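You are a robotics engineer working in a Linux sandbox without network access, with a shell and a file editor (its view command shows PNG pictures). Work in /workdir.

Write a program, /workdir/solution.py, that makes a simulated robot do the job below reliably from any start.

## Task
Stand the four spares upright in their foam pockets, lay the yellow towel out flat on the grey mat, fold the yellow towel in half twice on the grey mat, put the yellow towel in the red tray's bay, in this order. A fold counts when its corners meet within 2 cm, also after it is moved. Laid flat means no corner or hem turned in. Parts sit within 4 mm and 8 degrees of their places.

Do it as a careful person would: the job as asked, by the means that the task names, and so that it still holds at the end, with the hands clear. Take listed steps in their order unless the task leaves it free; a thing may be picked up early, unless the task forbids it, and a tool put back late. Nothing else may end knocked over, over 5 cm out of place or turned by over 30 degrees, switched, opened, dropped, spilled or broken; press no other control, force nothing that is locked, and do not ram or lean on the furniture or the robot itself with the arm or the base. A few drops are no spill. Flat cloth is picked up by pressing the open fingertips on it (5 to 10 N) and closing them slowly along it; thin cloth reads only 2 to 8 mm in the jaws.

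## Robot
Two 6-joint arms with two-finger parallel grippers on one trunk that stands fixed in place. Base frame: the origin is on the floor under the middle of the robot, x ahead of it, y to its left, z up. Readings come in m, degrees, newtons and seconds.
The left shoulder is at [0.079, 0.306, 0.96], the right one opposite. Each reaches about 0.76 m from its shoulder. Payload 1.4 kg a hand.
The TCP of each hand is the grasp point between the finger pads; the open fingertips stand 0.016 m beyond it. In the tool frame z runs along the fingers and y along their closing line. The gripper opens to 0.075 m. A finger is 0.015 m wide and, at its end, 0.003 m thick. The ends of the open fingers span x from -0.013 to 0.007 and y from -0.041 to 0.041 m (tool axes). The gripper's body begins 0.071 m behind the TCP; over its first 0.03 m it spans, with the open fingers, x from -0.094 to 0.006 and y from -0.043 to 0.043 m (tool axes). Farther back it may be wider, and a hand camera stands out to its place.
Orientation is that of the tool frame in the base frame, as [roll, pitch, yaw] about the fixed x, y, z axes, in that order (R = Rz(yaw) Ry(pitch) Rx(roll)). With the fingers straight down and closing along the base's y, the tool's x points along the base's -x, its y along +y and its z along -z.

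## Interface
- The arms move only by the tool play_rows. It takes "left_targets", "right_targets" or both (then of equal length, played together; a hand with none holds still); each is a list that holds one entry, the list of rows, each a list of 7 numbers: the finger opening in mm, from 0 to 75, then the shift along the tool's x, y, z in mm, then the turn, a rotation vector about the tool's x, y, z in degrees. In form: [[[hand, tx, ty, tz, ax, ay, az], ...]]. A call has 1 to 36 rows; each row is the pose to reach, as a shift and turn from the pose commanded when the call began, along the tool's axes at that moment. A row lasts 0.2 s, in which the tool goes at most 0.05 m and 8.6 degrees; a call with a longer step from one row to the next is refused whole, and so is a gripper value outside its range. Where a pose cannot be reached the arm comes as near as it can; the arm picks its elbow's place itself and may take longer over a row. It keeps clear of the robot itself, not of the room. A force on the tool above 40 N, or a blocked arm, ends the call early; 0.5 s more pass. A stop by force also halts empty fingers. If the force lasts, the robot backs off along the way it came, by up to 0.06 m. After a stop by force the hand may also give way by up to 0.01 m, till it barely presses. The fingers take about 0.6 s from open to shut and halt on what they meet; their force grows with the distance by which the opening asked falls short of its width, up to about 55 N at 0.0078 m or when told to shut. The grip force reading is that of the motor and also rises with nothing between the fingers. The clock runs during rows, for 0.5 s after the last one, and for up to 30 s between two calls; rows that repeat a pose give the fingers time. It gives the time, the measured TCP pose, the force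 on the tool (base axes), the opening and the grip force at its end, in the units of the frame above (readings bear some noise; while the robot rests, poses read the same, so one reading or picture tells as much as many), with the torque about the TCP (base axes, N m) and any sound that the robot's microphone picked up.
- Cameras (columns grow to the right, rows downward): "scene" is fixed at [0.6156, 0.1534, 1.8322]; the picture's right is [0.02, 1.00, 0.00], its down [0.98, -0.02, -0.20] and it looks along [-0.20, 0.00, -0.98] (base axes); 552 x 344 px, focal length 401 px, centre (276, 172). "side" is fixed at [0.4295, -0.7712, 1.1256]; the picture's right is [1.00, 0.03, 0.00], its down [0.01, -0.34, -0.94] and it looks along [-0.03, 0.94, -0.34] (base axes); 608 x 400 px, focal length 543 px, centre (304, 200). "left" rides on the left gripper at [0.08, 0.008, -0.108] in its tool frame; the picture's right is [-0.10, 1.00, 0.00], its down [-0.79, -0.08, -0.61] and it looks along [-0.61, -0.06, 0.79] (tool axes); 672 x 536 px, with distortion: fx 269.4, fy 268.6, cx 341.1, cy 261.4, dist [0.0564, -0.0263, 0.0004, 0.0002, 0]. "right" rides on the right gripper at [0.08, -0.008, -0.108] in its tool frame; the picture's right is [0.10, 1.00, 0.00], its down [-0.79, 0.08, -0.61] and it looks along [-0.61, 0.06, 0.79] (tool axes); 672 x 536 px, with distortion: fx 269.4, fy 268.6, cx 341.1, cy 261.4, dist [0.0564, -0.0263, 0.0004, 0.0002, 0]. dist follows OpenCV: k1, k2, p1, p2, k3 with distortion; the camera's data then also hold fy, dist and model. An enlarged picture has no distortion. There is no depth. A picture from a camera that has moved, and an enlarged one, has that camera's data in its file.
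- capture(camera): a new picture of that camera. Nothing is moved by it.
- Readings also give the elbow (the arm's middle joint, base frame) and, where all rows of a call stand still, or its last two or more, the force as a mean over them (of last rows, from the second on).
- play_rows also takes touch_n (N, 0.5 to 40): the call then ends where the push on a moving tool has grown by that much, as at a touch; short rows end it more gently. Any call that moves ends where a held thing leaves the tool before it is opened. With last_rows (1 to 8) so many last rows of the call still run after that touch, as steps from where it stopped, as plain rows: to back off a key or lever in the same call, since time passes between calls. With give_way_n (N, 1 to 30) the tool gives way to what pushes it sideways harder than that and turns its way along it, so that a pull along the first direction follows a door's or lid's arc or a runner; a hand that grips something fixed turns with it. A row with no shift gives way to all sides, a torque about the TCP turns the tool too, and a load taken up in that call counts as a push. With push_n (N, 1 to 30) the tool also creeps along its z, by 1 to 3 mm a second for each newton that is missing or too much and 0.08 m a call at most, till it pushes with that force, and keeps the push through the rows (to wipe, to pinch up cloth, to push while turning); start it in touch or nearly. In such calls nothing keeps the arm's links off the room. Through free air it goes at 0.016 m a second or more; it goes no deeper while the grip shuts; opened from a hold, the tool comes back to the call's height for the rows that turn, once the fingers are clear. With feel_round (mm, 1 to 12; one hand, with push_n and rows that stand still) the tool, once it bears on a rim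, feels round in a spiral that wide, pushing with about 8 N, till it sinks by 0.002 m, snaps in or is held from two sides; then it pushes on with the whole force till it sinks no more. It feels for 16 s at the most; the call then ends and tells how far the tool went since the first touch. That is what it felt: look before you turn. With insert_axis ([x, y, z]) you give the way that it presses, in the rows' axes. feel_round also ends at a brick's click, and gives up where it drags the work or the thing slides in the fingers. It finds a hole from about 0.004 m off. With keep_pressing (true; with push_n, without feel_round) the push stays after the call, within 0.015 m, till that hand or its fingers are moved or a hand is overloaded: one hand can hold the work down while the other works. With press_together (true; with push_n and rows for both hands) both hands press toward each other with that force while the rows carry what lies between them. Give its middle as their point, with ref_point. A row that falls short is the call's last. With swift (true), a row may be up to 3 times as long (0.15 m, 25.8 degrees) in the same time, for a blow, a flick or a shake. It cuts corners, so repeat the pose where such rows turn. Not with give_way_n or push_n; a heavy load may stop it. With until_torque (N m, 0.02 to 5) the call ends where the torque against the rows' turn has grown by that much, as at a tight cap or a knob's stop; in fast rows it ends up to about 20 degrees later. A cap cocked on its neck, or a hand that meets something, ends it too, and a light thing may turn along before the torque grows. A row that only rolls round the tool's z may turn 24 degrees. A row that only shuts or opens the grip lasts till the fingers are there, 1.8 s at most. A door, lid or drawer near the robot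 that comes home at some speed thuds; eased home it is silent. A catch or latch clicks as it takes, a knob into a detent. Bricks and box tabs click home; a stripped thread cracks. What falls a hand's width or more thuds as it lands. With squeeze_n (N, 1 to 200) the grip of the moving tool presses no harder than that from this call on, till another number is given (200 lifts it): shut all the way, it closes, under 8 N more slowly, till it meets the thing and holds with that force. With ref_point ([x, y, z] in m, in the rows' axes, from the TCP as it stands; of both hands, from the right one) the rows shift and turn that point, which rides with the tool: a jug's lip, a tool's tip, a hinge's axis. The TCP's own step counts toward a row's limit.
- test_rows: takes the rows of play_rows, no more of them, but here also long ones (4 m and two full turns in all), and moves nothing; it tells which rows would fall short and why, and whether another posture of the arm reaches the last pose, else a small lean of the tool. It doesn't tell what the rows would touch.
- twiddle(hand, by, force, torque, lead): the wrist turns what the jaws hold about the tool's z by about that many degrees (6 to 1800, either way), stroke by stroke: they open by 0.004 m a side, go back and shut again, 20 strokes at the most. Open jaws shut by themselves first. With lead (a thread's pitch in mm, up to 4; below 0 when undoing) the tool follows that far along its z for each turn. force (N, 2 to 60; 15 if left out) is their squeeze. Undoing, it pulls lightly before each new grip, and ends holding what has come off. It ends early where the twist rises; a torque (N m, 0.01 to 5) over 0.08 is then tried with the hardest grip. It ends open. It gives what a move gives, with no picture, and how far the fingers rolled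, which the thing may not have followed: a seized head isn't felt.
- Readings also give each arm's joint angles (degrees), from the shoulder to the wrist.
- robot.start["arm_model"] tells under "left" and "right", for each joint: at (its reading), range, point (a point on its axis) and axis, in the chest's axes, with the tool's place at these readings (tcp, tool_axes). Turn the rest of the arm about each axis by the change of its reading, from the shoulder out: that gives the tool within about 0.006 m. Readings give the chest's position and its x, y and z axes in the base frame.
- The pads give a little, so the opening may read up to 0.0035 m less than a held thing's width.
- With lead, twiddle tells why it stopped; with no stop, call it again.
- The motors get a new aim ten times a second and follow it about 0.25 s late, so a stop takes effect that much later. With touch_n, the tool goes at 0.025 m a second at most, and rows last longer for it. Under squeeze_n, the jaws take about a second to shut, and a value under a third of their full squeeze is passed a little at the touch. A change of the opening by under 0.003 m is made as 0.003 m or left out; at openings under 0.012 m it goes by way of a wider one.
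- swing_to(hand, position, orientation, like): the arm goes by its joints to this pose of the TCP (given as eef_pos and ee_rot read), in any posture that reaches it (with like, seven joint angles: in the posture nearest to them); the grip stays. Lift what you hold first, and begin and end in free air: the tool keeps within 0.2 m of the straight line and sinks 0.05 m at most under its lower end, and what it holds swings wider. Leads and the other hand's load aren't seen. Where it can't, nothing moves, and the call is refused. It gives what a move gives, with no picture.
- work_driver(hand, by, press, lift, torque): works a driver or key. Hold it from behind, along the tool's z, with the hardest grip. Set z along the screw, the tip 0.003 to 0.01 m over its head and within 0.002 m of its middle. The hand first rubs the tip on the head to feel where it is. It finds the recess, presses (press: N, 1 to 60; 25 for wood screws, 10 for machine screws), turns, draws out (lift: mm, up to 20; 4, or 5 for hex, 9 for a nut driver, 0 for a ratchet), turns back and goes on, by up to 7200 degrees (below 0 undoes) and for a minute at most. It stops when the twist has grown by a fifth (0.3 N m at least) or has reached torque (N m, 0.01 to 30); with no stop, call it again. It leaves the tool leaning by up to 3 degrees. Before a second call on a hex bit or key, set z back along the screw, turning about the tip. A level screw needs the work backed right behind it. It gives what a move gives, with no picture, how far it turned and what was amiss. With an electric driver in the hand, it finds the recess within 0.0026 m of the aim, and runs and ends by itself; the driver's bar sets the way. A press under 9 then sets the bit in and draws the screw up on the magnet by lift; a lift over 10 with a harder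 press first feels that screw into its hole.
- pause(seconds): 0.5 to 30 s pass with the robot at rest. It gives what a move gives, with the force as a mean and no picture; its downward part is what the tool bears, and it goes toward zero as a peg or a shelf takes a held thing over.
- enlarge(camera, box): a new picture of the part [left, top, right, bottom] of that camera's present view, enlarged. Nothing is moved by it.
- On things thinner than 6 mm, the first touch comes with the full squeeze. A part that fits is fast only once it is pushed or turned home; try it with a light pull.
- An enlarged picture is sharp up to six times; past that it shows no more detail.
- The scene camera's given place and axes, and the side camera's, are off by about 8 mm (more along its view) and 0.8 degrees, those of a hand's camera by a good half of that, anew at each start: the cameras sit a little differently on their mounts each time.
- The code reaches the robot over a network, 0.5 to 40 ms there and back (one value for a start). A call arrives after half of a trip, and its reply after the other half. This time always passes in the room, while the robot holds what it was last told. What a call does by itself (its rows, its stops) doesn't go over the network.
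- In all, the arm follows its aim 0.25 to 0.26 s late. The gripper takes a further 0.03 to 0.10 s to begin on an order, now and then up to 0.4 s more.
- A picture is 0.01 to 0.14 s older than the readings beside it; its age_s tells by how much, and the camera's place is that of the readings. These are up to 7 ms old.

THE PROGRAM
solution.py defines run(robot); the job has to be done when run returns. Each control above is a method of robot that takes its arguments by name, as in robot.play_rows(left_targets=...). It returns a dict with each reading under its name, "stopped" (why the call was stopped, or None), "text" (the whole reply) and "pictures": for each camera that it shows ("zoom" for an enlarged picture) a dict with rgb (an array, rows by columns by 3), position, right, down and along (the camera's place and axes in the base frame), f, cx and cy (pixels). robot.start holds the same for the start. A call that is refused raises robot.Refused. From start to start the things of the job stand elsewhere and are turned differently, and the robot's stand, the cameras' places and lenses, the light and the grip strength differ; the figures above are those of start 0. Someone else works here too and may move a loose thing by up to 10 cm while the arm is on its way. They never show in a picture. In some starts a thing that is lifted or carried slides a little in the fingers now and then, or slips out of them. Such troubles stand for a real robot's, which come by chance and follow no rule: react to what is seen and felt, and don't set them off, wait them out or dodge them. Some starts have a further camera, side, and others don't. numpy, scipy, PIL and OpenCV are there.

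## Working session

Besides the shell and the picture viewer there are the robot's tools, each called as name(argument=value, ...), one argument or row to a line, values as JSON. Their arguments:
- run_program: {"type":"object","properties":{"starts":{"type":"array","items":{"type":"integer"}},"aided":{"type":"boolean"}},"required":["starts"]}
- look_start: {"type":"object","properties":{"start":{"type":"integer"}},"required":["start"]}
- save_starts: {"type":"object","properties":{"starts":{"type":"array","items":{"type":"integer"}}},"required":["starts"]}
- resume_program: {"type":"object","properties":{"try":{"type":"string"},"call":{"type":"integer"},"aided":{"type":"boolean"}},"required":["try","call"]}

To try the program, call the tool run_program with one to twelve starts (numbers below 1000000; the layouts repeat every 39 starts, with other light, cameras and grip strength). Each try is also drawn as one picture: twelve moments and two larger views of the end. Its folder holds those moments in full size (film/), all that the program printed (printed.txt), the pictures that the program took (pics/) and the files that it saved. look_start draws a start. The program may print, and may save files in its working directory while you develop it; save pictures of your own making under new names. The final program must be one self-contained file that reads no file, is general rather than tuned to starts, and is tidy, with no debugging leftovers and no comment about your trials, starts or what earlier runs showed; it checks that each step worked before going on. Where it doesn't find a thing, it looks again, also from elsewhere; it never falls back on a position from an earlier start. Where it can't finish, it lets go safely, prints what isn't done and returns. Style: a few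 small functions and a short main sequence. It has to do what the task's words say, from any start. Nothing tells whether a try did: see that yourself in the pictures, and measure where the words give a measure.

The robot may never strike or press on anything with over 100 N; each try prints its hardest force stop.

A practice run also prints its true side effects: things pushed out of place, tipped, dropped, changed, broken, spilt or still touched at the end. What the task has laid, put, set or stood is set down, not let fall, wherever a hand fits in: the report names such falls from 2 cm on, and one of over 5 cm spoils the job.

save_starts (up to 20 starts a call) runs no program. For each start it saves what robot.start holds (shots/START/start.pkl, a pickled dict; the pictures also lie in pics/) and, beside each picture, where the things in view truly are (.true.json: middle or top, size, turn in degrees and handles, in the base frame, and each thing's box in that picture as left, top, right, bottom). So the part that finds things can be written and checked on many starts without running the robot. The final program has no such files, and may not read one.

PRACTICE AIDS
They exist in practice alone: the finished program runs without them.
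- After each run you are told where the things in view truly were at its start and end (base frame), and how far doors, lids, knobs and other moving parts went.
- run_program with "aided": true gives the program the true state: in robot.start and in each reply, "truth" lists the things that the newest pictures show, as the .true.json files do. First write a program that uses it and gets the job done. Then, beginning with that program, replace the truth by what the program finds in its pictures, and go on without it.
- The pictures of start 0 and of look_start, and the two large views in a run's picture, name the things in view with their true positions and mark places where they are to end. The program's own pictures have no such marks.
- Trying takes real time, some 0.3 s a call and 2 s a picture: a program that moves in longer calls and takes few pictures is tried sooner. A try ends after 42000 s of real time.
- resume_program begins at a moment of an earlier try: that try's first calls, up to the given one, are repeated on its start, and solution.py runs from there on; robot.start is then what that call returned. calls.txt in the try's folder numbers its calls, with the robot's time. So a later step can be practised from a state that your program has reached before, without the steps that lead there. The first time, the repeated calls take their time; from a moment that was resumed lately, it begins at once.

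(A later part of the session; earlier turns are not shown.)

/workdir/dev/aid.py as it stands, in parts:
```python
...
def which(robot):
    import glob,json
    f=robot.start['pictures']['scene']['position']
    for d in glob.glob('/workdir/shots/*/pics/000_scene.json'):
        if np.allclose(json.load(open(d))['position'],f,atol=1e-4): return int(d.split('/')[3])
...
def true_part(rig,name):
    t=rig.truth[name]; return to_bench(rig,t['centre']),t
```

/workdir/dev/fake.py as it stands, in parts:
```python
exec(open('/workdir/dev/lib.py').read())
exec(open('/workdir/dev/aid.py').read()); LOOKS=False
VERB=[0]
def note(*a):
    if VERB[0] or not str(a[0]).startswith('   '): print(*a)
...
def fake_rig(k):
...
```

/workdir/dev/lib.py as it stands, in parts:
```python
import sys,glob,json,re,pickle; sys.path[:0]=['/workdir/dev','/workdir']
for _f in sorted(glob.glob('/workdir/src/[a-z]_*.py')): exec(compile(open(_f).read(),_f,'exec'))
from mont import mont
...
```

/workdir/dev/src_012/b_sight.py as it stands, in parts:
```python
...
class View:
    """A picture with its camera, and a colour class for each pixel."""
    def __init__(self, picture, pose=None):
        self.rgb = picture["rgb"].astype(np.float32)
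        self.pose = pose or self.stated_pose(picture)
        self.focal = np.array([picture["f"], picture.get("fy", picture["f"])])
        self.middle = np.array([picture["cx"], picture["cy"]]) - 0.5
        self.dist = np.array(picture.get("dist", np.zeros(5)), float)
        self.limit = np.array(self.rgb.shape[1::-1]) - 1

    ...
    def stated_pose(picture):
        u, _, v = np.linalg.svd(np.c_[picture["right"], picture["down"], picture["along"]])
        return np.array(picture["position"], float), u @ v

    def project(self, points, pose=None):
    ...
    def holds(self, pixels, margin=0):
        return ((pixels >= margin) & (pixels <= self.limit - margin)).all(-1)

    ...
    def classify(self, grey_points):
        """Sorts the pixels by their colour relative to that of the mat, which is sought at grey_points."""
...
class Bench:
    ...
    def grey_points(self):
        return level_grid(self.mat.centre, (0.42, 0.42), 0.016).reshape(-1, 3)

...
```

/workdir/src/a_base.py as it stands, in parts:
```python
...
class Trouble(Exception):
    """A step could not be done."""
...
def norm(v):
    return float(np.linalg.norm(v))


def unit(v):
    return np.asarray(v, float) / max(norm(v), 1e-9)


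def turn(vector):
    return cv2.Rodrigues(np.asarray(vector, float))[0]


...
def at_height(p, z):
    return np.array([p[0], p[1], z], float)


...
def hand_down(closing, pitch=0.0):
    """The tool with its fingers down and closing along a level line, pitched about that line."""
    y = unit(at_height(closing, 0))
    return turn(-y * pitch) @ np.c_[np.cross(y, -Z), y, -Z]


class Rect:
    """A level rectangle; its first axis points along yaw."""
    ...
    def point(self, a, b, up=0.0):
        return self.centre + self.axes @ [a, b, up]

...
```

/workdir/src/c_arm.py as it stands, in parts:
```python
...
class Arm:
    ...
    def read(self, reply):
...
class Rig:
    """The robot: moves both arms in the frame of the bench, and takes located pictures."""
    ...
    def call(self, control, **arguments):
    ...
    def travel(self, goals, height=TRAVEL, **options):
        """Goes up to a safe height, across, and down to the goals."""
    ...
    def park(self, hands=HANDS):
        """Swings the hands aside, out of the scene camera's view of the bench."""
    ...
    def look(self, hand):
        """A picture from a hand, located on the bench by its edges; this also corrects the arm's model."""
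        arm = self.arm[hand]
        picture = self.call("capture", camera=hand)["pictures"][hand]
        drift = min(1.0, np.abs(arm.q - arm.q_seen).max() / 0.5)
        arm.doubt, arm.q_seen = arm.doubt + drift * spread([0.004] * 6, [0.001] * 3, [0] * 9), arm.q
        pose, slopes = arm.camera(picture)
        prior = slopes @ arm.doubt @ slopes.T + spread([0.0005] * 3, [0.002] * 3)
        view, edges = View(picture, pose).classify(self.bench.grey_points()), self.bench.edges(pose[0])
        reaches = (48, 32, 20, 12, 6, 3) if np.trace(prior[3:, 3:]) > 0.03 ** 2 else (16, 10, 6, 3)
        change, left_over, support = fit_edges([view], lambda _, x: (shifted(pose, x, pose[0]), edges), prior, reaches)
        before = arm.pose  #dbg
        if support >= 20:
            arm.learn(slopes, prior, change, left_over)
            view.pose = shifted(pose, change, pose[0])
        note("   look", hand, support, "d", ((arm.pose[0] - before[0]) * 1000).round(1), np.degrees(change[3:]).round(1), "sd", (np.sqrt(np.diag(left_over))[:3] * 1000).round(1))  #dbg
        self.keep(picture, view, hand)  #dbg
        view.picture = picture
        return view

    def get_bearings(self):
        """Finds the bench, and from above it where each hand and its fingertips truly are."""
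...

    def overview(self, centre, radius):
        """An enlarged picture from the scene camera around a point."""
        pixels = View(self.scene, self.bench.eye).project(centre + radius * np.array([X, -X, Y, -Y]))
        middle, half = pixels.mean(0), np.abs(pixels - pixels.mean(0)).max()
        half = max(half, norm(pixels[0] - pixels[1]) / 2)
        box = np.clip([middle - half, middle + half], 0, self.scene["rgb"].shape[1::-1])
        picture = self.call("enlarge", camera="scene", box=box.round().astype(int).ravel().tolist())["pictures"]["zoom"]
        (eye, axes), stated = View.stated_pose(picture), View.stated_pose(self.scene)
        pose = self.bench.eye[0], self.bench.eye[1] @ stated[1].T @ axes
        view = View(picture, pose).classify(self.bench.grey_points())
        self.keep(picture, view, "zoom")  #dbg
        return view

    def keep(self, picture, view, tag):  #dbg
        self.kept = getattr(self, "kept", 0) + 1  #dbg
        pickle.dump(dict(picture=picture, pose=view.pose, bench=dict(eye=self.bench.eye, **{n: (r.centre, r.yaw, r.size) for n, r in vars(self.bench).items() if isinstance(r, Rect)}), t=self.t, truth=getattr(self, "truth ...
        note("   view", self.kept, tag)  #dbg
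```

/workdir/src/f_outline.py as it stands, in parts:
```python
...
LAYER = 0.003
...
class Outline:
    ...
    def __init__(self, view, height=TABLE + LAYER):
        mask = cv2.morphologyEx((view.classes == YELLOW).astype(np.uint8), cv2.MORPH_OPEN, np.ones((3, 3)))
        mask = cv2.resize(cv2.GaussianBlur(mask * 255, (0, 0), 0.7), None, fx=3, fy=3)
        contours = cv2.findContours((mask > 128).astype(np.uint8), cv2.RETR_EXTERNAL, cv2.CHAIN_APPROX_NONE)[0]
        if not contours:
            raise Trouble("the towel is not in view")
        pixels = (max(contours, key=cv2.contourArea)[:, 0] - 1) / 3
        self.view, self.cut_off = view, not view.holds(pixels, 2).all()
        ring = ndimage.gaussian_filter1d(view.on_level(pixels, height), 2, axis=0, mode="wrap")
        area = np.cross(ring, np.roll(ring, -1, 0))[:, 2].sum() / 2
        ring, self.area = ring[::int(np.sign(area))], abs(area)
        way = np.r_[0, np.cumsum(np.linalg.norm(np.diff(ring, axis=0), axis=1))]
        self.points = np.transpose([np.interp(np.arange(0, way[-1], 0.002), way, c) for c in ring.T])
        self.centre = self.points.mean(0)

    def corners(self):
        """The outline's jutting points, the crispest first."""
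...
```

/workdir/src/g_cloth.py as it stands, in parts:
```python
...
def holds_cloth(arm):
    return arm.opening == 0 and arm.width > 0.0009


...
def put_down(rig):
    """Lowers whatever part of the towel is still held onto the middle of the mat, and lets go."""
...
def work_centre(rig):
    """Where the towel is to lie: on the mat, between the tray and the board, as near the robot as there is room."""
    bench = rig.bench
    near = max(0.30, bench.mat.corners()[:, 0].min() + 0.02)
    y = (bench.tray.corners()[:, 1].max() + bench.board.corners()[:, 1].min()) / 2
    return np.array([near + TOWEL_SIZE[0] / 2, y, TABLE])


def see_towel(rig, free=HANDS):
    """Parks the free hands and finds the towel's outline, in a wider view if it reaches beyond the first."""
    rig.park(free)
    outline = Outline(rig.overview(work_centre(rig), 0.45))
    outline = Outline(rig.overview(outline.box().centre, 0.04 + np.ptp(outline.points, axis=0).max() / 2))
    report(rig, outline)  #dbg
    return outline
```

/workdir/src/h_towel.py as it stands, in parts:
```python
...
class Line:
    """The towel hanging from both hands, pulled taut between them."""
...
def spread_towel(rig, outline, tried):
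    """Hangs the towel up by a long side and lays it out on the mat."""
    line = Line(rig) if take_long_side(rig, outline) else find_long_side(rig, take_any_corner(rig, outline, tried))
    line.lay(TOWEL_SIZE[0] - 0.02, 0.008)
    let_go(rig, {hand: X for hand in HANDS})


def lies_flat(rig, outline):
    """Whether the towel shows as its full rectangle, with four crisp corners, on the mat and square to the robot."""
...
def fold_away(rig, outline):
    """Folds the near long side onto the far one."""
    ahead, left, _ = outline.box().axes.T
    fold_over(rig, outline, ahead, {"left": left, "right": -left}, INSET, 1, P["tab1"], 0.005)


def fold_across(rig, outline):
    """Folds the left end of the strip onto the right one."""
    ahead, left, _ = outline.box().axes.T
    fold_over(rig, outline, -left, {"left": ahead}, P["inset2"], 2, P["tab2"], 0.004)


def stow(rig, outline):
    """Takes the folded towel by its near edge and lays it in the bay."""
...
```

```bash
cd /workdir; python - <<'E'
def sub(f,a,b):
    s=open(f).read(); assert s.count(a)==1,(f,a,s.count(a)); open(f,'w').write(s.replace(a,b))
f='src/c_arm.py'
s=open(f).read(); i=s.index('    def overview('); j=s.index('    def keep(')
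s=s[:i]+'''    def enlarge(self, camera, view, centre, radius):
        """An enlarged picture of what a camera, located by this view, sees around a point."""
        pixels = view.project(centre + radius * np.r_[view.pose[1].T[:2], -view.pose[1].T[:2]])
        box = np.clip([pixels.min(0), pixels.max(0)], 0, view.limit + 1).round().astype(int)
        if (box[1] - box[0]).min() < 10:
            raise Trouble("a place is out of the camera's view")
        picture = self.call("enlarge", camera=camera, box=box.ravel().tolist())["pictures"]["zoom"]
        pose = view.pose[0], view.pose[1] @ View.stated_pose(view.picture)[1].T @ View.stated_pose(picture)[1]
        closer = View(picture, pose)
        self.keep(picture, closer, "zoom" if camera == "scene" else "near")  #dbg
        return closer

    def overview(self, centre, radius):
        return self.enlarge("scene", View(self.scene, self.bench.eye), centre, radius).classify(self.bench.grey_points())

'''+s[j:]
s=s.replace("        view.picture = picture\n","")
open(f,'w').write(s)
sub('src/b_sight.py','''        self.rgb = picture["rgb"].astype(np.float32)
''','''        self.picture, self.rgb = picture, picture["rgb"].astype(np.float32)
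''')
sub('src/g_cloth.py','''    """Parks the free hands and finds the towel's outline, in a wider view if it reaches beyond the first."""''','''    """Parks the free hands and finds the towel's outline, first in a wide view and then in a close one."""''')
sub('src/g_cloth.py','''    outline = Outline(rig.overview(work_centre(rig), 0.45))
    outline = Outline(rig.overview(outline.box().centre, 0.04 + np.ptp(outline.points, axis=0).max() / 2))
''','''    centre = Outline(rig.overview(work_centre(rig), 0.5)).box().centre
    outline = Outline(rig.overview(centre, 0.26))
''')
sub('src/f_outline.py','''        self.view, self.cut_off = view, not view.holds(pixels, 2).all()
''','')
sub('src/f_outline.py','''        self.centre = self.points.mean(0)
''','''        self.view, self.centre = view, self.points.mean(0)
''')
E
cat > solution.py <<'E'
import glob
for _f in sorted(glob.glob('/workdir/src/[a-z]_*.py'))+['/workdir/dev/aid.py']: exec(compile(open(_f).read(),_f,'exec'))
NAMES=['small solder reel','flux jar','crimp box','white run capacitor']
def aim(rig,hand,p,twist=0.0):
    arm=rig.arm[hand]; out=unit(at_height(p-arm.base,0)); r=norm((p-arm.base)[:2])
    return p,turn(np.cross(out,Z)*max(0,(r-0.46)*3.7))@hand_down(turn(Z*twist)@np.cross(Z,out))
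def collect(rig):
    B=rig.bench; M=B.mat.centre; rig.park()
    rig.overview(M+(-0.03,0.28,0),0.25); rig.overview(B.tray.point(-0.135,0),0.13)
    pos={n:true_part(rig,n)[0] for n in NAMES}
    for n in NAMES: rig.overview(pos[n],0.09)
    for i,n in enumerate(NAMES):
        goal={'left':aim(rig,'left',pos[n]+0.1*Z,(-0.5,0.5,0,0)[i])}
        if i<2: goal['right']=aim(rig,'right',at_height(B.tray.point(-0.135,(-0.05,0.05)[i]),0.85+0.02*i),(-1.2,-1.5)[i])
        rig.travel(goal)
        v=rig.look('left'); rig.enlarge('left',v,pos[n],0.06)
        if i<2: v=rig.look('right'); rig.enlarge('right',v,B.tray.point(-0.135,(-0.05,0.05)[i]),0.08)
def run(robot):
    global P
    k=which(robot); rig=Rig(robot); rig.get_bearings(); collect(rig)
    if k not in (6,9,16,19,2,7,14,17): return
    rng=np.random.default_rng(k); tried=[]
    while rig.t<400:
        try:
            o=see_towel(rig)
            if not lies_flat(rig,o): spread_towel(rig,o,tried); continue
            P=dict(tab1=rng.choice([0.014,0.018]),inset2=rng.choice([0.04,0.06]),tab2=rng.choice([0.02,0.026]),tab3=rng.choice([0.028,0.036])); note('PARAMS',P)
            fold_away(rig,o); fold_across(rig,see_towel(rig)); stow(rig,see_towel(rig)); see_towel(rig); note('STOWED')
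        except Trouble as e: note('TROUBLE',e); put_down(rig)
E
cat > dev/t5.py <<'E'
exec(open('/workdir/dev/fake.py').read())
RealOutline=Outline; SH=[None]
def Outline(view,height=0):
    P=SH[0]; P=np.array(P() if callable(P) else P); P=np.c_[P[:,:2],np.full(len(P),TABLE+LAYER)]; o=RealOutline.__new__(RealOutline); ring=np.vstack([P,P[:1]])
    a=np.cross(P,np.roll(P,-1,0))[:,2].sum()/2; ring=ring[::int(np.sign(a))]; o.area=abs(a)
    way=np.r_[0,np.cumsum(np.linalg.norm(np.diff(ring,axis=0),axis=1))]; o.points=np.transpose([np.interp(np.arange(0,way[-1],0.002),way,c) for c in ring.T]); o.centre=o.points.mean(0); o.exposure=lambda c,e:np.random.rand(); return o
P=dict(tab1=0.016,inset2=0.05,tab2=0.022,tab3=0.03)
def glance(*a): pass
spans=[]
def kite():
    h=[h for h in HANDS if holds_cloth(rig.arm[h])][0]; sg=SIDE[h]; tip=rig.arm[h].pose[0][:2]-0.3*unit([0.22,0.26*sg])
    return tip+np.array([(0,0),(0,.1),(.1,.2),(.15,.15),(.1,0)])*[1,sg]
gap0=Line.gap
def gap(s):
    if not hasattr(s,'lim'): s.lim=spans.pop(0)
    return min(gap0(s),s.lim)
Line.gap=gap
tu=take_upper_flap
def take_upper_flap(rig,line):
    SH[0]=w+np.array([(.06,-.22),(.06,.22),(-.15,.07),(-.1,.0),(-.15,-.07)]); return tu(rig,line)
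tl=take_lowest_corner
def take_lowest_corner(rig,h):
    SH[0]=kite; return tl(rig,h)
for k in map(int,sys.argv[1:]):
    rig=fake_rig(k); M=rig.bench.mat.centre[:2]; W=work_centre(rig); w=W[:2]; print('=====',k,M,W)
    spans[:]=[0.23,0.46,0.35,0.35]
    try:
        for shape,f in ((M+np.array([(-.028,-.164),(-.02,-.09),(0.02,0),(0,.08),(-.1,.07),(-.12,0),(-.1,-.15)]),lambda r,o:spread_towel(r,o,[])),(Rect(W,0.2,(.275,.37)).corners(),lambda r,o:spread_towel(r,o,[])),(Rect(W,0.02,(.28,.378)).corners(),fold_away),(Rect(W+(.07,0,0),0.02,(.14,.378)).corners(),fold_across),(Rect(W+(.07,-.09,0),0.02,(.14,.19)).corners(),stow)):
            SH[0]=shape; f(rig,see_towel(rig))
    except Trouble as e: print('END',e)
    print('time',rig.t)
E
python dev/t5.py 0 2 14 9 17 | grep -v "^TOWEL\|^hems\|^stretch" | cut -c1-130
```

```text
===== 0 [0.54  0.185] [0.4725 0.1875 0.735 ]
pinch right [0.512 0.021 0.735] [-0.5936  0.8048  0.    ] 0.28 False 0.03
pinch left [0.4212 0.1791 0.735 ] [ 0.7071 -0.7071  0.    ] 0.0 False 0.03
pinch right [0.4212 0.0933 0.735 ] [0.7071 0.7071 0.    ] 0.0 False 0.03
pinch left [0.3226 0.2575 0.735 ] [ 0.9864 -0.1644  0.    ] 0.0 False 0.03
pinch left [0.3038 0.3278 0.735 ] [0.9801 0.1987 0.    ] 0.0 False 0.024
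pinch right [ 0.3717 -0.0074  0.735 ] [0.9801 0.1987 0.    ] 0.0 False 0.024
pinch left [0.329  0.3597 0.735 ] [0.9998 0.02   0.    ] 0.0 True 0.016
pinch right [0.336  0.0097 0.735 ] [0.9998 0.02   0.    ] 0.0 True 0.016
FOLD left start [-211, 189, 3] end [69, 194, 3] [69, 194, 3] a [-195, 175, 0] b [48, 182, 0] w 0.003
FOLD right start [-204, -189, 3] end [76, -184, 3] [76, -184, 3] a [-188, -175, 0] b [55, -172, 0] w 0.003
pinch left [0.5587 0.3769 0.735 ] [ 0.02   -0.9998  0.    ] 0.14 True 0.022
FOLD left start [69, 193, 3] end [76, -185, 3] [76, -185, 3] a [19, 170, 0] b [26, -160, 0] w 0.003
pinch right [0.4725 0.0961 0.735 ] [0.9998 0.02   0.    ] 0.14 True 0.03
time 234.0
===== 2 [0.49  0.235] [0.4375 0.2314 0.735 ]
pinch right [0.462 0.071 0.735] [-0.5936  0.8048  0.    ] 0.28 False 0.03
pinch left [0.3862 0.193  0.735 ] [ 0.7071 -0.7071  0.    ] 0.0 False 0.03
pinch right [0.3862 0.1372 0.735 ] [0.7071 0.7071 0.    ] 0.14 False 0.03
  UNREACHED left [0.5    0.4599 0.91  ] 0.007
pinch left [0.2876 0.3014 0.735 ] [ 0.9864 -0.1644  0.    ] 0.0 False 0.03
pinch left [0.2688 0.3716 0.735 ] [0.9801 0.1987 0.    ] 0.0 False 0.024
pinch right [0.3367 0.0364 0.735 ] [0.9801 0.1987 0.    ] 0.14 False 0.024
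pinch left [0.294  0.4035 0.735 ] [0.9998 0.02   0.    ] 0.0 True 0.016
pinch right [0.301  0.0536 0.735 ] [0.9998 0.02   0.    ] 0.0 True 0.016
FOLD left start [-196, 183, 3] end [84, 188, 3] [84, 188, 3] a [-180, 169, 0] b [63, 176, 0] w 0.003
FOLD right start [-189, -195, 3] end [91, -190, 3] [91, -190, 3] a [-173, -181, 0] b [70, -178, 0] w 0.003
pinch left [0.5237 0.4207 0.735 ] [ 0.02   -0.9998  0.    ] 0.14 True 0.022
FOLD left start [84, 187, 3] end [91, -191, 3] [91, -191, 3] a [34, 164, 0] b [41, -166, 0] w 0.003
pinch right [0.4375 0.14   0.735 ] [0.9998 0.02   0.    ] 0.14 True 0.03
time 233.7
===== 14 [0.39  0.235] [0.4375 0.2337 0.735 ]
pinch right [0.362 0.071 0.735] [-0.5936  0.8048  0.    ] 0.0 False 0.03
pinch left [0.3862 0.1927 0.735 ] [ 0.7071 -0.7071  0.    ] 0.0 False 0.03
pinch right [0.3862 0.1395 0.735 ] [0.7071 0.7071 0.    ] 0.14 False 0.03
  UNREACHED left [0.5    0.4622 0.91  ] 0.006
pinch left [0.2876 0.3038 0.735 ] [ 0.9864 -0.1644  0.    ] 0.0 False 0.03
pinch left [0.2688 0.374  0.735 ] [0.9801 0.1987 0.    ] 0.0 False 0.024
pinch right [0.3367 0.0388 0.735 ] [0.9801 0.1987 0.    ] 0.0 False 0.024
pinch left [0.294  0.4059 0.735 ] [0.9998 0.02   0.    ] 0.0 True 0.016
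pinch right [0.301 0.056 0.735] [0.9998 0.02   0.    ] 0.0 True 0.016
FOLD left start [-96, 185, 3] end [184, 190, 3] [184, 190, 3] a [-80, 171, 0] b [163, 178, 0] w 0.003
FOLD right start [-89, -193, 3] end [191, -187, 3] [191, -187, 3] a [-73, -179, 0] b [170, -176, 0] w 0.003
pinch left [0.5237 0.4231 0.735 ] [ 0.02   -0.9998  0.    ] 0.14 True 0.022
FOLD left start [184, 189, 3] end [191, -189, 3] [191, -189, 3] a [134, 166, 0] b [141, -164, 0] w 0.003
pinch right [0.4375 0.1423 0.735 ] [0.9998 0.02   0.    ] 0.14 True 0.03
time 234.1
===== 9 [0.39  0.135] [0.4375 0.1406 0.735 ]
pinch right [ 0.362 -0.029  0.735] [-0.5936  0.8048  0.    ] 0.0 False 0.03
pinch left [0.3862 0.2013 0.735 ] [ 0.7071 -0.7071  0.    ] 0.0 False 0.03
pinch right [0.3862 0.0464 0.735 ] [0.7071 0.7071 0.    ] 0.0 False 0.03
pinch right [0.2876 0.0707 0.735 ] [0.9864 0.1644 0.    ] 0.0 False 0.03
pinch left [0.2688 0.2809 0.735 ] [0.9801 0.1987 0.    ] 0.0 False 0.024
pinch right [ 0.3367 -0.0543  0.735 ] [0.9801 0.1987 0.    ] 0.0 False 0.024
pinch left [0.294  0.3128 0.735 ] [0.9998 0.02   0.    ] 0.0 True 0.016
pinch right [ 0.301  -0.0372  0.735 ] [0.9998 0.02   0.    ] 0.0 True 0.016
FOLD left start [-96, 192, 3] end [184, 197, 3] [184, 197, 3] a [-80, 178, 0] b [163, 185, 0] w 0.003
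FOLD right start [-89, -186, 3] end [191, -181, 3] [191, -181, 3] a [-73, -172, 0] b [170, -169, 0] w 0.003
pinch left [0.5237 0.33   0.735 ] [ 0.02   -0.9998  0.    ] 0.0 True 0.022
  UNREACHED left [0.5238 0.3245 0.91  ] 0.009
FOLD left start [184, 196, 3] end [191, -182, 3] [191, -182, 3] a [134, 173, 0] b [141, -157, 0] w 0.003
pinch right [0.4375 0.0492 0.735 ] [0.9998 0.02   0.    ] 0.0 True 0.03
time 238.2
===== 17 [0.54  0.085] [0.4725 0.0859 0.735 ]
pinch right [ 0.512 -0.079  0.735] [-0.5936  0.8048  0.    ] 0.14 False 0.03
pinch left [0.4212 0.18   0.735 ] [ 0.7071 -0.7071  0.    ] 0.0 False 0.03
  UNREACHED left [0.4725 0.0859 1.035 ] 0.005
pinch right [ 0.4212 -0.0083  0.735 ] [0.7071 0.7071 0.    ] 0.0 False 0.03
pinch right [0.3226 0.016  0.735 ] [0.9864 0.1644 0.    ] 0.0 False 0.03
  UNREACHED left [0.535  0.3144 0.855 ] 0.006
pinch left [0.3038 0.2261 0.735 ] [0.9801 0.1987 0.    ] 0.0 False 0.024
pinch right [ 0.3717 -0.1091  0.735 ] [0.9801 0.1987 0.    ] 0.0 False 0.024
pinch left [0.329 0.258 0.735] [0.9998 0.02   0.    ] 0.0 True 0.016
pinch right [ 0.336  -0.0919  0.735 ] [0.9998 0.02   0.    ] 0.0 True 0.016
FOLD left start [-211, 187, 3] end [69, 193, 3] [69, 193, 3] a [-195, 173, 0] b [48, 180, 0] w 0.003
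FOLD right start [-204, -191, 3] end [76, -185, 3] [76, -185, 3] a [-188, -177, 0] b [55, -174, 0] w 0.003
pinch left [0.5587 0.2752 0.735 ] [ 0.02   -0.9998  0.    ] 0.14 True 0.022
FOLD left start [69, 191, 3] end [76, -187, 3] [76, -187, 3] a [19, 168, 0] b [26, -162, 0] w 0.003
pinch right [ 0.4725 -0.0055  0.735 ] [0.9998 0.02   0.    ] 0.0 True 0.03
time 245.7/workdir/src/c_arm.py:222: RuntimeWarning: invalid value encountered in arccos
  for hand in paths: a = self.arm[hand]; note(f"   t={reply['t']} {hand} p={a.pose[0]} e={np.round((a.pose[0] - a.aim[0]) * 1000, 1)} r={np.degrees(angle_of(a.pose[1] @ a.aim[1].T)).round(1)} tilt={np.degrees(np.arccos(-a.pose[1][2, 2])):.0f} F={a.force} w={a.width} g={a.squeeze} dq={np.degrees(a.q - paths[hand][-1]).round(1)}")  #dbg
```

run_program(
  starts=[6,9,16,19,2,7,14,17,3,13,21,22],
  aided=true,
)

```text
start 6: the program ran to its end; ended at 509 s after 275 calls; force stops 0; side effects: none; picture: runs/013_start6/film.png
truly, at the start (base frame, m): small solder reel middle [0.376, 0.415, 0.761], turned -134.0 degrees; flux jar middle [0.261, 0.469, 0.761], turned 152.0 degrees; crimp box middle [0.39, 0.512, 0.76], turned 140.0 degrees; white run capacitor middle [0.541, 0.468, 0.772], turned 127.0 degrees; yellow towel middle [0.376, 0.171, 0.758], its own corners [[0.392, 0.258, 0.738], [0.449, 0.165, 0.739], [0.412, 0.021, 0.738], [0.428, 0.234, 0.765]], 26% lying open; grey mat top [0.44, 0.185, 0.735], turned -90.0 degrees; red tray's bay top [0.457, -0.145, 0.739], turned -90.0 degrees; red call-out tray middle [0.415, -0.145, 0.75], turned -90.0 degrees; narrow spares board middle [0.397, 0.476, 0.739], turned -85.0 degrees
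truly, at the end (base frame, m): small solder reel middle [0.376, 0.415, 0.761], turned -134.0 degrees; flux jar middle [0.261, 0.469, 0.761], turned 152.0 degrees; crimp box middle [0.39, 0.512, 0.76], turned 140.0 degrees; white run capacitor middle [0.541, 0.468, 0.772], turned 127.0 degrees; yellow towel middle [0.39, 0.195, 0.752], its own corners [[0.248, 0.117, 0.739], [0.271, 0.186, 0.748], [0.462, 0.286, 0.772], [0.418, 0.288, 0.738]], 29% lying open; grey mat top [0.44, 0.185, 0.735], turned -90.0 degrees; red tray's bay top [0.457, -0.145, 0.739], turned -90.0 degrees; narrow spares board middle [0.397, 0.476, 0.739], turned -85.0 degrees; red call-out tray middle [0.415, -0.145, 0.75], turned -90.0 degrees; insulating tape middle [0.65, -0.54, 0.969], turned 0.0 degrees; blue t-shirt middle [0.576, 0.667, 0.781], its own corners (two of the hem, then the upper outer ends) [[0.619, 0.765, 0.737], [0.6, 0.733, 0.736], [0.536, 0.764, 0.766], [0.55, 0.763, 0.739]], the middle of its top edge [0.555, 0.608, 0.814], 12% lying open

start 9: the program ran to its end; ended at 415 s after 257 calls; force stops 1, the hardest at 47 N; side effects: none; picture: runs/013_start9/film.png
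truly, at the start (base frame, m): small solder reel middle [0.246, 0.474, 0.761], turned 13.0 degrees; flux jar middle [0.343, 0.463, 0.761], turned 143.0 degrees; crimp box middle [0.494, 0.369, 0.76], turned 7.0 degrees; white run capacitor middle [0.373, 0.39, 0.772], turned -50.0 degrees; yellow towel middle [0.326, 0.121, 0.758], its own corners [[0.342, 0.208, 0.738], [0.399, 0.115, 0.739], [0.362, -0.029, 0.738], [0.378, 0.184, 0.765]], 26% lying open; grey mat top [0.39, 0.135, 0.735], turned -90.0 degrees; red tray's bay top [0.407, -0.195, 0.739], turned -90.0 degrees; narrow spares board middle [0.339, 0.429, 0.739], turned -89.0 degrees; red call-out tray middle [0.365, -0.195, 0.75], turned -90.0 degrees
truly, at the end (base frame, m): small solder reel middle [0.246, 0.474, 0.761], turned 13.0 degrees; flux jar middle [0.343, 0.463, 0.761], turned 143.0 degrees; crimp box middle [0.493, 0.362, 0.759], turned 5.0 degrees; white run capacitor middle [0.373, 0.391, 0.772], turned -50.0 degrees; yellow towel middle [0.498, 0.14, 0.742], its own corners [[0.429, 0.323, 0.738], [0.499, 0.311, 0.738], [0.456, -0.032, 0.738], [0.422, -0.053, 0.74]], 55% lying open; grey mat top [0.39, 0.135, 0.735], turned -90.0 degrees; red tray's bay top [0.407, -0.195, 0.739], turned -90.0 degrees; narrow spares board middle [0.339, 0.429, 0.739], turned -89.0 degrees; blue t-shirt middle [0.526, 0.617, 0.781], its own corners (two of the hem, then the upper outer ends) [[0.569, 0.715, 0.737], [0.55, 0.683, 0.736], [0.486, 0.714, 0.766], [0.5, 0.713, 0.739]], the middle of its top edge [0.505, 0.558, 0.814], 12% lying open; red call-out tray middle [0.365, -0.195, 0.75], turned -90.0 degrees

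start 16: the program ran to its end; ended at 602 s after 334 calls; force stops 0; side effects: none; picture: runs/013_start16/film.png
truly, at the start (base frame, m): small solder reel middle [0.497, 0.517, 0.761], turned -17.0 degrees; flux jar middle [0.349, 0.554, 0.757], turned 129.0 degrees; crimp box middle [0.318, 0.459, 0.76], turned -91.0 degrees; white run capacitor middle [0.551, 0.46, 0.772], turned -41.0 degrees; yellow towel middle [0.376, 0.171, 0.758], its own corners [[0.392, 0.258, 0.738], [0.449, 0.165, 0.739], [0.412, 0.021, 0.738], [0.428, 0.234, 0.765]], 26% lying open; grey mat top [0.44, 0.185, 0.735], turned -90.0 degrees; red tray's bay top [0.457, -0.145, 0.739], turned -90.0 degrees; red call-out tray middle [0.415, -0.145, 0.75], turned -90.0 degrees; narrow spares board middle [0.394, 0.477, 0.739], turned -88.0 degrees
truly, at the end (base frame, m): small solder reel middle [0.497, 0.517, 0.761], turned -17.0 degrees; flux jar middle [0.349, 0.554, 0.757], turned 129.0 degrees; crimp box middle [0.318, 0.459, 0.76], turned -91.0 degrees; white run capacitor middle [0.551, 0.46, 0.772], turned -41.0 degrees; yellow towel middle [0.514, 0.198, 0.742], its own corners [[0.447, 0.388, 0.738], [0.505, 0.366, 0.738], [0.451, 0.014, 0.738], [0.445, 0.012, 0.748]], 52% lying open; grey mat top [0.44, 0.185, 0.735], turned -90.0 degrees; red tray's bay top [0.457, -0.145, 0.739], turned -90.0 degrees; narrow spares board middle [0.394, 0.477, 0.739], turned -88.0 degrees; red call-out tray middle [0.415, -0.145, 0.75], turned -90.0 degrees; blue t-shirt middle [0.576, 0.667, 0.781], its own corners (two of the hem, then the upper outer ends) [[0.619, 0.765, 0.737], [0.6, 0.733, 0.736], [0.536, 0.764, 0.766], [0.55, 0.763, 0.739]], the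 middle of its top edge [0.555, 0.608, 0.814], 12% lying open

start 19: the program ran to its end; ended at 476 s after 283 calls; force stops 0; side effects: none; picture: runs/013_start19/film.png
truly, at the start (base frame, m): small solder reel middle [0.441, 0.374, 0.761], turned -160.0 degrees; flux jar middle [0.205, 0.498, 0.757], turned 9.0 degrees; crimp box middle [0.275, 0.359, 0.76], turned 126.0 degrees; white run capacitor middle [0.436, 0.461, 0.772], turned -180.0 degrees; yellow towel middle [0.326, 0.121, 0.758], its own corners [[0.342, 0.208, 0.738], [0.399, 0.115, 0.739], [0.362, -0.029, 0.738], [0.378, 0.184, 0.765]], 26% lying open; grey mat top [0.39, 0.135, 0.735], turned -90.0 degrees; red tray's bay top [0.407, -0.195, 0.739], turned -90.0 degrees; narrow spares board middle [0.344, 0.423, 0.739], turned -88.0 degrees; red call-out tray middle [0.365, -0.195, 0.75], turned -90.0 degrees; blue t-shirt middle [0.526, 0.617, 0.781], its own corners (two of the hem, then the upper outer ends) [[0.569, 0.715, 0.737], [0.55, 0.683, 0.736], [0.486, 0.714, 0.766], [0.5, 0.713, 0.739]], the middle of its top edge [0.505, 0.558, 0.814], 12% lying open
truly, at the end (base frame, m): small solder reel middle [0.441, 0.374, 0.761], turned -160.0 degrees; flux jar middle [0.205, 0.498, 0.757], turned 9.0 degrees; crimp box middle [0.275, 0.359, 0.76], turned 126.0 degrees; white run capacitor middle [0.436, 0.461, 0.772], turned -180.0 degrees; yellow towel middle [0.406, -0.19, 0.761], its own corners [[0.466, -0.266, 0.765], [0.443, -0.279, 0.759], [0.425, -0.265, 0.747], [0.419, -0.256, 0.742]], 22% lying open; grey mat top [0.39, 0.135, 0.735], turned -90.0 degrees; red tray's bay top [0.407, -0.195, 0.739], turned -90.0 degrees; red call-out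 tray middle [0.365, -0.195, 0.75], turned -90.0 degrees; narrow spares board middle [0.344, 0.423, 0.739], turned -88.0 degrees; insulating tape middle [0.6, -0.59, 0.969], turned 0.0 degrees

start 2: the program ran to its end; ended at 494 s after 303 calls; force stops 2, the hardest at 40 N; side effects: co towel is still touched; picture: runs/013_start2/film.png
truly, at the start (base frame, m): small solder reel middle [0.307, 0.483, 0.761], turned 177.0 degrees; flux jar middle [0.338, 0.59, 0.757], turned -53.0 degrees; crimp box middle [0.485, 0.467, 0.76], turned 26.0 degrees; white run capacitor middle [0.479, 0.536, 0.772], turned -145.0 degrees; yellow towel middle [0.426, 0.221, 0.758], its own corners [[0.442, 0.308, 0.738], [0.499, 0.215, 0.739], [0.462, 0.071, 0.738], [0.478, 0.284, 0.765]], 26% lying open; grey mat top [0.49, 0.235, 0.735], turned -90.0 degrees; red tray's bay top [0.507, -0.095, 0.739], turned -90.0 degrees; red call-out tray middle [0.465, -0.095, 0.75], turned -90.0 degrees; narrow spares board middle [0.454, 0.516, 0.739], turned -87.0 degrees
truly, at the end (base frame, m): small solder reel middle [0.307, 0.483, 0.761], turned 177.0 degrees; flux jar middle [0.338, 0.59, 0.757], turned -53.0 degrees; crimp box middle [0.475, 0.475, 0.76], turned 21.0 degrees; white run capacitor middle [0.479, 0.536, 0.772], turned -145.0 degrees; yellow towel middle [0.605, 0.112, 0.748], its own corners [[0.681, 0.061, 0.762], [0.669, 0.04, 0.758], [0.684, 0.022, 0.747], [0.683, 0.02, 0.741]], 26% lying open; grey mat top [0.49, 0.235, 0.735], turned -90.0 degrees; red tray's bay top [0.507, -0.095, 0.739], turned -90.0 degrees; red call-out tray middle [0.465, -0.095, 0.75], turned -90.0 degrees; narrow spares board middle [0.454, 0.517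, 0.739], turned -87.0 degrees

start 7: the program ran to its end; ended at 434 s after 262 calls; force stops 0; side effects: none; picture: runs/013_start7/film.png
truly, at the start (base frame, m): small solder reel middle [0.651, 0.466, 0.761], turned 94.0 degrees; flux jar middle [0.463, 0.398, 0.761], turned -51.0 degrees; crimp box middle [0.562, 0.502, 0.76], turned -57.0 degrees; white run capacitor middle [0.497, 0.563, 0.75], turned 4.0 degrees; yellow towel middle [0.476, 0.171, 0.758], its own corners [[0.492, 0.258, 0.738], [0.549, 0.165, 0.739], [0.512, 0.021, 0.738], [0.528, 0.234, 0.765]], 26% lying open; grey mat top [0.54, 0.185, 0.735], turned -90.0 degrees; red tray's bay top [0.557, -0.145, 0.739], turned -90.0 degrees; red call-out tray middle [0.515, -0.145, 0.75], turned -90.0 degrees; narrow spares board middle [0.495, 0.458, 0.739], turned -85.0 degrees
truly, at the end (base frame, m): small solder reel middle [0.651, 0.466, 0.761], turned 94.0 degrees; flux jar middle [0.463, 0.398, 0.761], turned -51.0 degrees; crimp box middle [0.562, 0.502, 0.76], turned -57.0 degrees; white run capacitor middle [0.497, 0.563, 0.75], turned 4.0 degrees; yellow towel middle [0.532, -0.143, 0.759], its own corners [[0.569, -0.245, 0.748], [0.593, -0.228, 0.754], [0.556, -0.216, 0.742], [0.55, -0.235, 0.744]], 24% lying open; grey mat top [0.54, 0.185, 0.735], turned -90.0 degrees; red tray's bay top [0.557, -0.145, 0.739], turned -90.0 degrees; red call-out tray middle [0.515, -0.145, 0.75], turned -90.0 degrees

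start 14: the program ran to its end; ended at 427 s after 291 calls; force stops 0; side effects: co towel is still touched; picture: runs/013_start14/film.png
truly, at the start (base frame, m): small solder reel middle [0.343, 0.455, 0.761], turned 37.0 degrees; flux jar middle [0.229, 0.564, 0.761], turned 179.0 degrees; crimp box middle [0.297, 0.59, 0.758], turned -174.0 degrees; white run capacitor middle [0.459, 0.476, 0.772], turned -3.0 degrees; yellow towel middle [0.326, 0.221, 0.758], its own corners [[0.342, 0.308, 0.738], [0.399, 0.215, 0.739], [0.362, 0.071, 0.738], [0.378, 0.284, 0.765]], 26% lying open; grey mat top [0.39, 0.235, 0.735], turned -90.0 degrees; red tray's bay top [0.407, -0.095, 0.739], turned -90.0 degrees; red call-out tray middle [0.365, -0.095, 0.75], turned -90.0 degrees; narrow spares board middle [0.369, 0.518, 0.739], turned -88.0 degrees
truly, at the end (base frame, m): small solder reel middle [0.343, 0.455, 0.761], turned 37.0 degrees; flux jar middle [0.229, 0.564, 0.761], turned 179.0 degrees; crimp box middle [0.297, 0.59, 0.758], turned -174.0 degrees; white run capacitor middle [0.459, 0.476, 0.772], turned -3.0 degrees; yellow towel middle [0.406, 0.282, 0.757], its own corners [[0.467, 0.264, 0.738], [0.382, 0.203, 0.738], [0.407, 0.209, 0.764], [0.352, 0.26, 0.738]], 27% lying open; grey mat top [0.39, 0.235, 0.735], turned -90.0 degrees; red tray's bay top [0.405, -0.094, 0.739], turned -90.0 degrees; narrow spares board middle [0.369, 0.518, 0.739], turned -88.0 degrees; red call-out tray middle [0.363, -0.095, 0.75], turned -90.0 degrees; insulating tape middle [0.6, -0.49, 0.969], turned 0.0 degrees; blue t-shirt middle [0.526, 0.717, 0.781], its own corners (two of the hem, then the upper outer ends) [[0.569, 0.815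, 0.737], [0.55, 0.783, 0.736], [0.486, 0.814, 0.766], [0.5, 0.813, 0.739]], the middle of its top edge [0.505, 0.658, 0.814], 12% lying open

start 17: the program ran to its end; ended at 449 s after 270 calls; force stops 0; side effects: none; picture: runs/013_start17/film.png
truly, at the start (base frame, m): small solder reel middle [0.346, 0.368, 0.761], turned -161.0 degrees; flux jar middle [0.529, 0.301, 0.758], turned -14.0 degrees; crimp box middle [0.533, 0.392, 0.76], turned -19.0 degrees; white run capacitor middle [0.462, 0.396, 0.772], turned -94.0 degrees; yellow towel middle [0.476, 0.071, 0.758], its own corners [[0.492, 0.158, 0.738], [0.549, 0.065, 0.739], [0.512, -0.079, 0.738], [0.528, 0.134, 0.765]], 26% lying open; grey mat top [0.54, 0.085, 0.735], turned -90.0 degrees; red tray's bay top [0.557, -0.245, 0.739], turned -90.0 degrees; narrow spares board middle [0.501, 0.375, 0.739], turned -87.0 degrees; red call-out tray middle [0.515, -0.245, 0.75], turned -90.0 degrees
truly, at the end (base frame, m): small solder reel middle [0.346, 0.368, 0.761], turned -161.0 degrees; flux jar middle [0.529, 0.301, 0.758], turned -14.0 degrees; crimp box middle [0.533, 0.392, 0.76], turned -19.0 degrees; white run capacitor middle [0.462, 0.396, 0.772], turned -94.0 degrees; yellow towel middle [0.547, -0.239, 0.76], its own corners [[0.627, -0.303, 0.742], [0.596, -0.331, 0.742], [0.571, -0.318, 0.748], [0.569, -0.324, 0.742]], 22% lying open; grey mat top [0.54, 0.085, 0.735], turned -90.0 degrees; red tray's bay top [0.557, -0.245, 0.739], turned -90.0 degrees; red call-out tray middle [0.515, -0.245, 0.75], turned -90.0 degrees

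start 3: the program ran to its end; ended at 37 s after 34 calls; force stops 0; side effects: none; picture: runs/013_start3/film.png
truly, at the start (base frame, m): small solder reel middle [0.539, 0.468, 0.761], turned -106.0 degrees; flux jar middle [0.553, 0.398, 0.761], turned -51.0 degrees; crimp box middle [0.297, 0.384, 0.76], turned 148.0 degrees; white run capacitor middle [0.492, 0.336, 0.75], turned 5.0 degrees; yellow towel middle [0.426, 0.121, 0.758], its own corners [[0.442, 0.208, 0.738], [0.499, 0.115, 0.739], [0.462, -0.029, 0.738], [0.478, 0.184, 0.765]], 26% lying open; grey mat top [0.49, 0.135, 0.735], turned -90.0 degrees; red tray's bay top [0.507, -0.195, 0.739], turned -90.0 degrees; red call-out tray middle [0.465, -0.195, 0.75], turned -90.0 degrees; narrow spares board middle [0.441, 0.432, 0.739], turned -89.0 degrees
truly, at the end (base frame, m): small solder reel middle [0.539, 0.468, 0.761], turned -106.0 degrees; flux jar middle [0.553, 0.398, 0.761], turned -51.0 degrees; crimp box middle [0.297, 0.384, 0.76], turned 148.0 degrees; white run capacitor middle [0.492, 0.336, 0.75], turned 5.0 degrees; yellow towel middle [0.426, 0.121, 0.758], its own corners [[0.442, 0.208, 0.738], [0.499, 0.115, 0.739], [0.462, -0.029, 0.738], [0.478, 0.184, 0.765]], 26% lying open; grey mat top [0.49, 0.135, 0.735], turned -90.0 degrees; red tray's bay top [0.507, -0.195, 0.739], turned -90.0 degrees; narrow spares board middle [0.441, 0.432, 0.739], turned -89.0 degrees; red call-out tray middle [0.465, -0.195, 0.75], turned -90.0 degrees; blue t-shirt middle [0.626, 0.617, 0.781], its own corners (two of the hem, then the upper outer ends) [[0.669, 0.715, 0.737], [0.65, 0.683, 0.736], [0.586, 0.714, 0.766], [0.6, 0.713, 0.739]], the middle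 of its top edge [0.605, 0.558, 0.814], 12% lying open

start 13: the program ran to its end; ended at 33 s after 34 calls; force stops 0; side effects: none; picture: runs/013_start13/film.png
truly, at the start (base frame, m): small solder reel middle [0.363, 0.382, 0.761], turned 0.0 degrees; flux jar middle [0.354, 0.32, 0.761], turned 161.0 degrees; crimp box middle [0.597, 0.293, 0.757], turned -68.0 degrees; white run capacitor middle [0.476, 0.473, 0.75], turned 4.0 degrees; yellow towel middle [0.476, 0.071, 0.758], its own corners [[0.492, 0.158, 0.738], [0.549, 0.065, 0.739], [0.512, -0.079, 0.738], [0.528, 0.134, 0.765]], 26% lying open; grey mat top [0.54, 0.085, 0.735], turned -90.0 degrees; red tray's bay top [0.557, -0.245, 0.739], turned -90.0 degrees; red call-out tray middle [0.515, -0.245, 0.75], turned -90.0 degrees; narrow spares board middle [0.502, 0.365, 0.739], turned -87.0 degrees
truly, at the end (base frame, m): small solder reel middle [0.363, 0.382, 0.761], turned 0.0 degrees; flux jar middle [0.354, 0.32, 0.761], turned 161.0 degrees; crimp box middle [0.597, 0.293, 0.757], turned -68.0 degrees; white run capacitor middle [0.476, 0.473, 0.75], turned 4.0 degrees; yellow towel middle [0.476, 0.071, 0.758], its own corners [[0.492, 0.158, 0.738], [0.549, 0.065, 0.739], [0.512, -0.079, 0.738], [0.528, 0.134, 0.765]], 26% lying open; grey mat top [0.54, 0.085, 0.735], turned -90.0 degrees; red tray's bay top [0.557, -0.245, 0.739], turned -90.0 degrees; narrow spares board middle [0.502, 0.365, 0.739], turned -87.0 degrees; red call-out tray middle [0.515, -0.245, 0.75], turned -90.0 degrees; blue t-shirt middle [0.676, 0.567, 0.781], its own corners (two of the hem, then the upper outer ends) [[0.719, 0.665, 0.737], [0.7, 0.633, 0.736], [0.636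, 0.664, 0.766], [0.65, 0.663, 0.739]], the middle of its top edge [0.655, 0.508, 0.814], 12% lying open

start 21: the program ran to its end; ended at 35 s after 34 calls; force stops 0; side effects: none; picture: runs/013_start21/film.png
truly, at the start (base frame, m): small solder reel middle [0.316, 0.448, 0.761], turned 171.0 degrees; flux jar middle [0.412, 0.404, 0.761], turned -65.0 degrees; crimp box middle [0.574, 0.43, 0.76], turned 2.0 degrees; white run capacitor middle [0.521, 0.575, 0.75], turned 176.0 degrees; yellow towel middle [0.426, 0.171, 0.758], its own corners [[0.442, 0.258, 0.738], [0.499, 0.165, 0.739], [0.462, 0.021, 0.738], [0.478, 0.234, 0.765]], 26% lying open; grey mat top [0.49, 0.185, 0.735], turned -90.0 degrees; red tray's bay top [0.507, -0.145, 0.739], turned -90.0 degrees; narrow spares board middle [0.434, 0.467, 0.739], turned -85.0 degrees; red call-out tray middle [0.465, -0.145, 0.75], turned -90.0 degrees; blue t-shirt middle [0.626, 0.667, 0.781], its own corners (two of the hem, then the upper outer ends) [[0.669, 0.765, 0.737], [0.65, 0.733, 0.736], [0.586, 0.764, 0.766], [0.6, 0.763, 0.739]], the middle of its top edge [0.605, 0.608, 0.814], 12% lying open
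truly, at the end (base frame, m): small solder reel middle [0.316, 0.448, 0.761], turned 171.0 degrees; flux jar middle [0.412, 0.404, 0.761], turned -65.0 degrees; crimp box middle [0.574, 0.43, 0.76], turned 2.0 degrees; white run capacitor middle [0.521, 0.575, 0.75], turned 176.0 degrees; yellow towel middle [0.426, 0.171, 0.758], its own corners [[0.442, 0.258, 0.738], [0.499, 0.165, 0.739], [0.462, 0.021, 0.738], [0.478, 0.234, 0.765]], 26% lying open; grey mat top [0.49, 0.185, 0.735], turned -90.0 degrees; red tray's bay top [0.507, -0.145, 0.739], turned -90.0 degrees; blue t-shirt middle [0.626, 0.667, 0.781], its own corners (two of the hem, then the upper outer ends) [[0.669, 0.765, 0.737], [0.65, 0.733, 0.736], [0.586, 0.764, 0.766], [0.6, 0.763, 0.739]], the middle of its top edge [0.605, 0.608, 0.814], 12% lying open; red call-out tray middle [0.465, -0.145, 0.75], turned -90.0 degrees; narrow spares board middle [0.434, 0.467, 0.739], turned -85.0 degrees

start 22: the program ran to its end; ended at 33 s after 34 calls; force stops 0; side effects: none; picture: runs/013_start22/film.png
truly, at the start (base frame, m): small solder reel middle [0.294, 0.522, 0.753], turned 2.0 degrees; flux jar middle [0.619, 0.377, 0.757], turned 75.0 degrees; crimp box middle [0.476, 0.364, 0.76], turned 167.0 degrees; white run capacitor middle [0.349, 0.403, 0.772], turned 56.0 degrees; yellow towel middle [0.426, 0.121, 0.758], its own corners [[0.442, 0.208, 0.738], [0.499, 0.115, 0.739], [0.462, -0.029, 0.738], [0.478, 0.184, 0.765]], 26% lying open; grey mat top [0.49, 0.135, 0.735], turned -90.0 degrees; red tray's bay top [0.507, -0.195, 0.739], turned -90.0 degrees; narrow spares board middle [0.445, 0.42, 0.739], turned -90.0 degrees; red call-out tray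 middle [0.465, -0.195, 0.75], turned -90.0 degrees
truly, at the end (base frame, m): small solder reel middle [0.294, 0.522, 0.753], turned 2.0 degrees; flux jar middle [0.619, 0.377, 0.757], turned 75.0 degrees; crimp box middle [0.476, 0.364, 0.76], turned 167.0 degrees; white run capacitor middle [0.349, 0.403, 0.772], turned 56.0 degrees; yellow towel middle [0.426, 0.121, 0.758], its own corners [[0.442, 0.208, 0.738], [0.499, 0.115, 0.739], [0.462, -0.029, 0.738], [0.478, 0.184, 0.765]], 26% lying open; grey mat top [0.49, 0.135, 0.735], turned -90.0 degrees; red tray's bay top [0.507, -0.195, 0.739], turned -90.0 degrees; red call-out tray middle [0.465, -0.195, 0.75], turned -90.0 degrees; narrow spares board middle [0.445, 0.42, 0.739], turned -90.0 degrees; blue t-shirt middle [0.626, 0.617, 0.781], its own corners (two of the hem, then the upper outer ends) [[0.669, 0.715, 0.737], [0.65, 0.683, 0.736], [0.586, 0.714, 0.766], [0.6, 0.713, 0.739]], the middle of its top edge [0.605, 0.558, 0.814], 12% lying open
```

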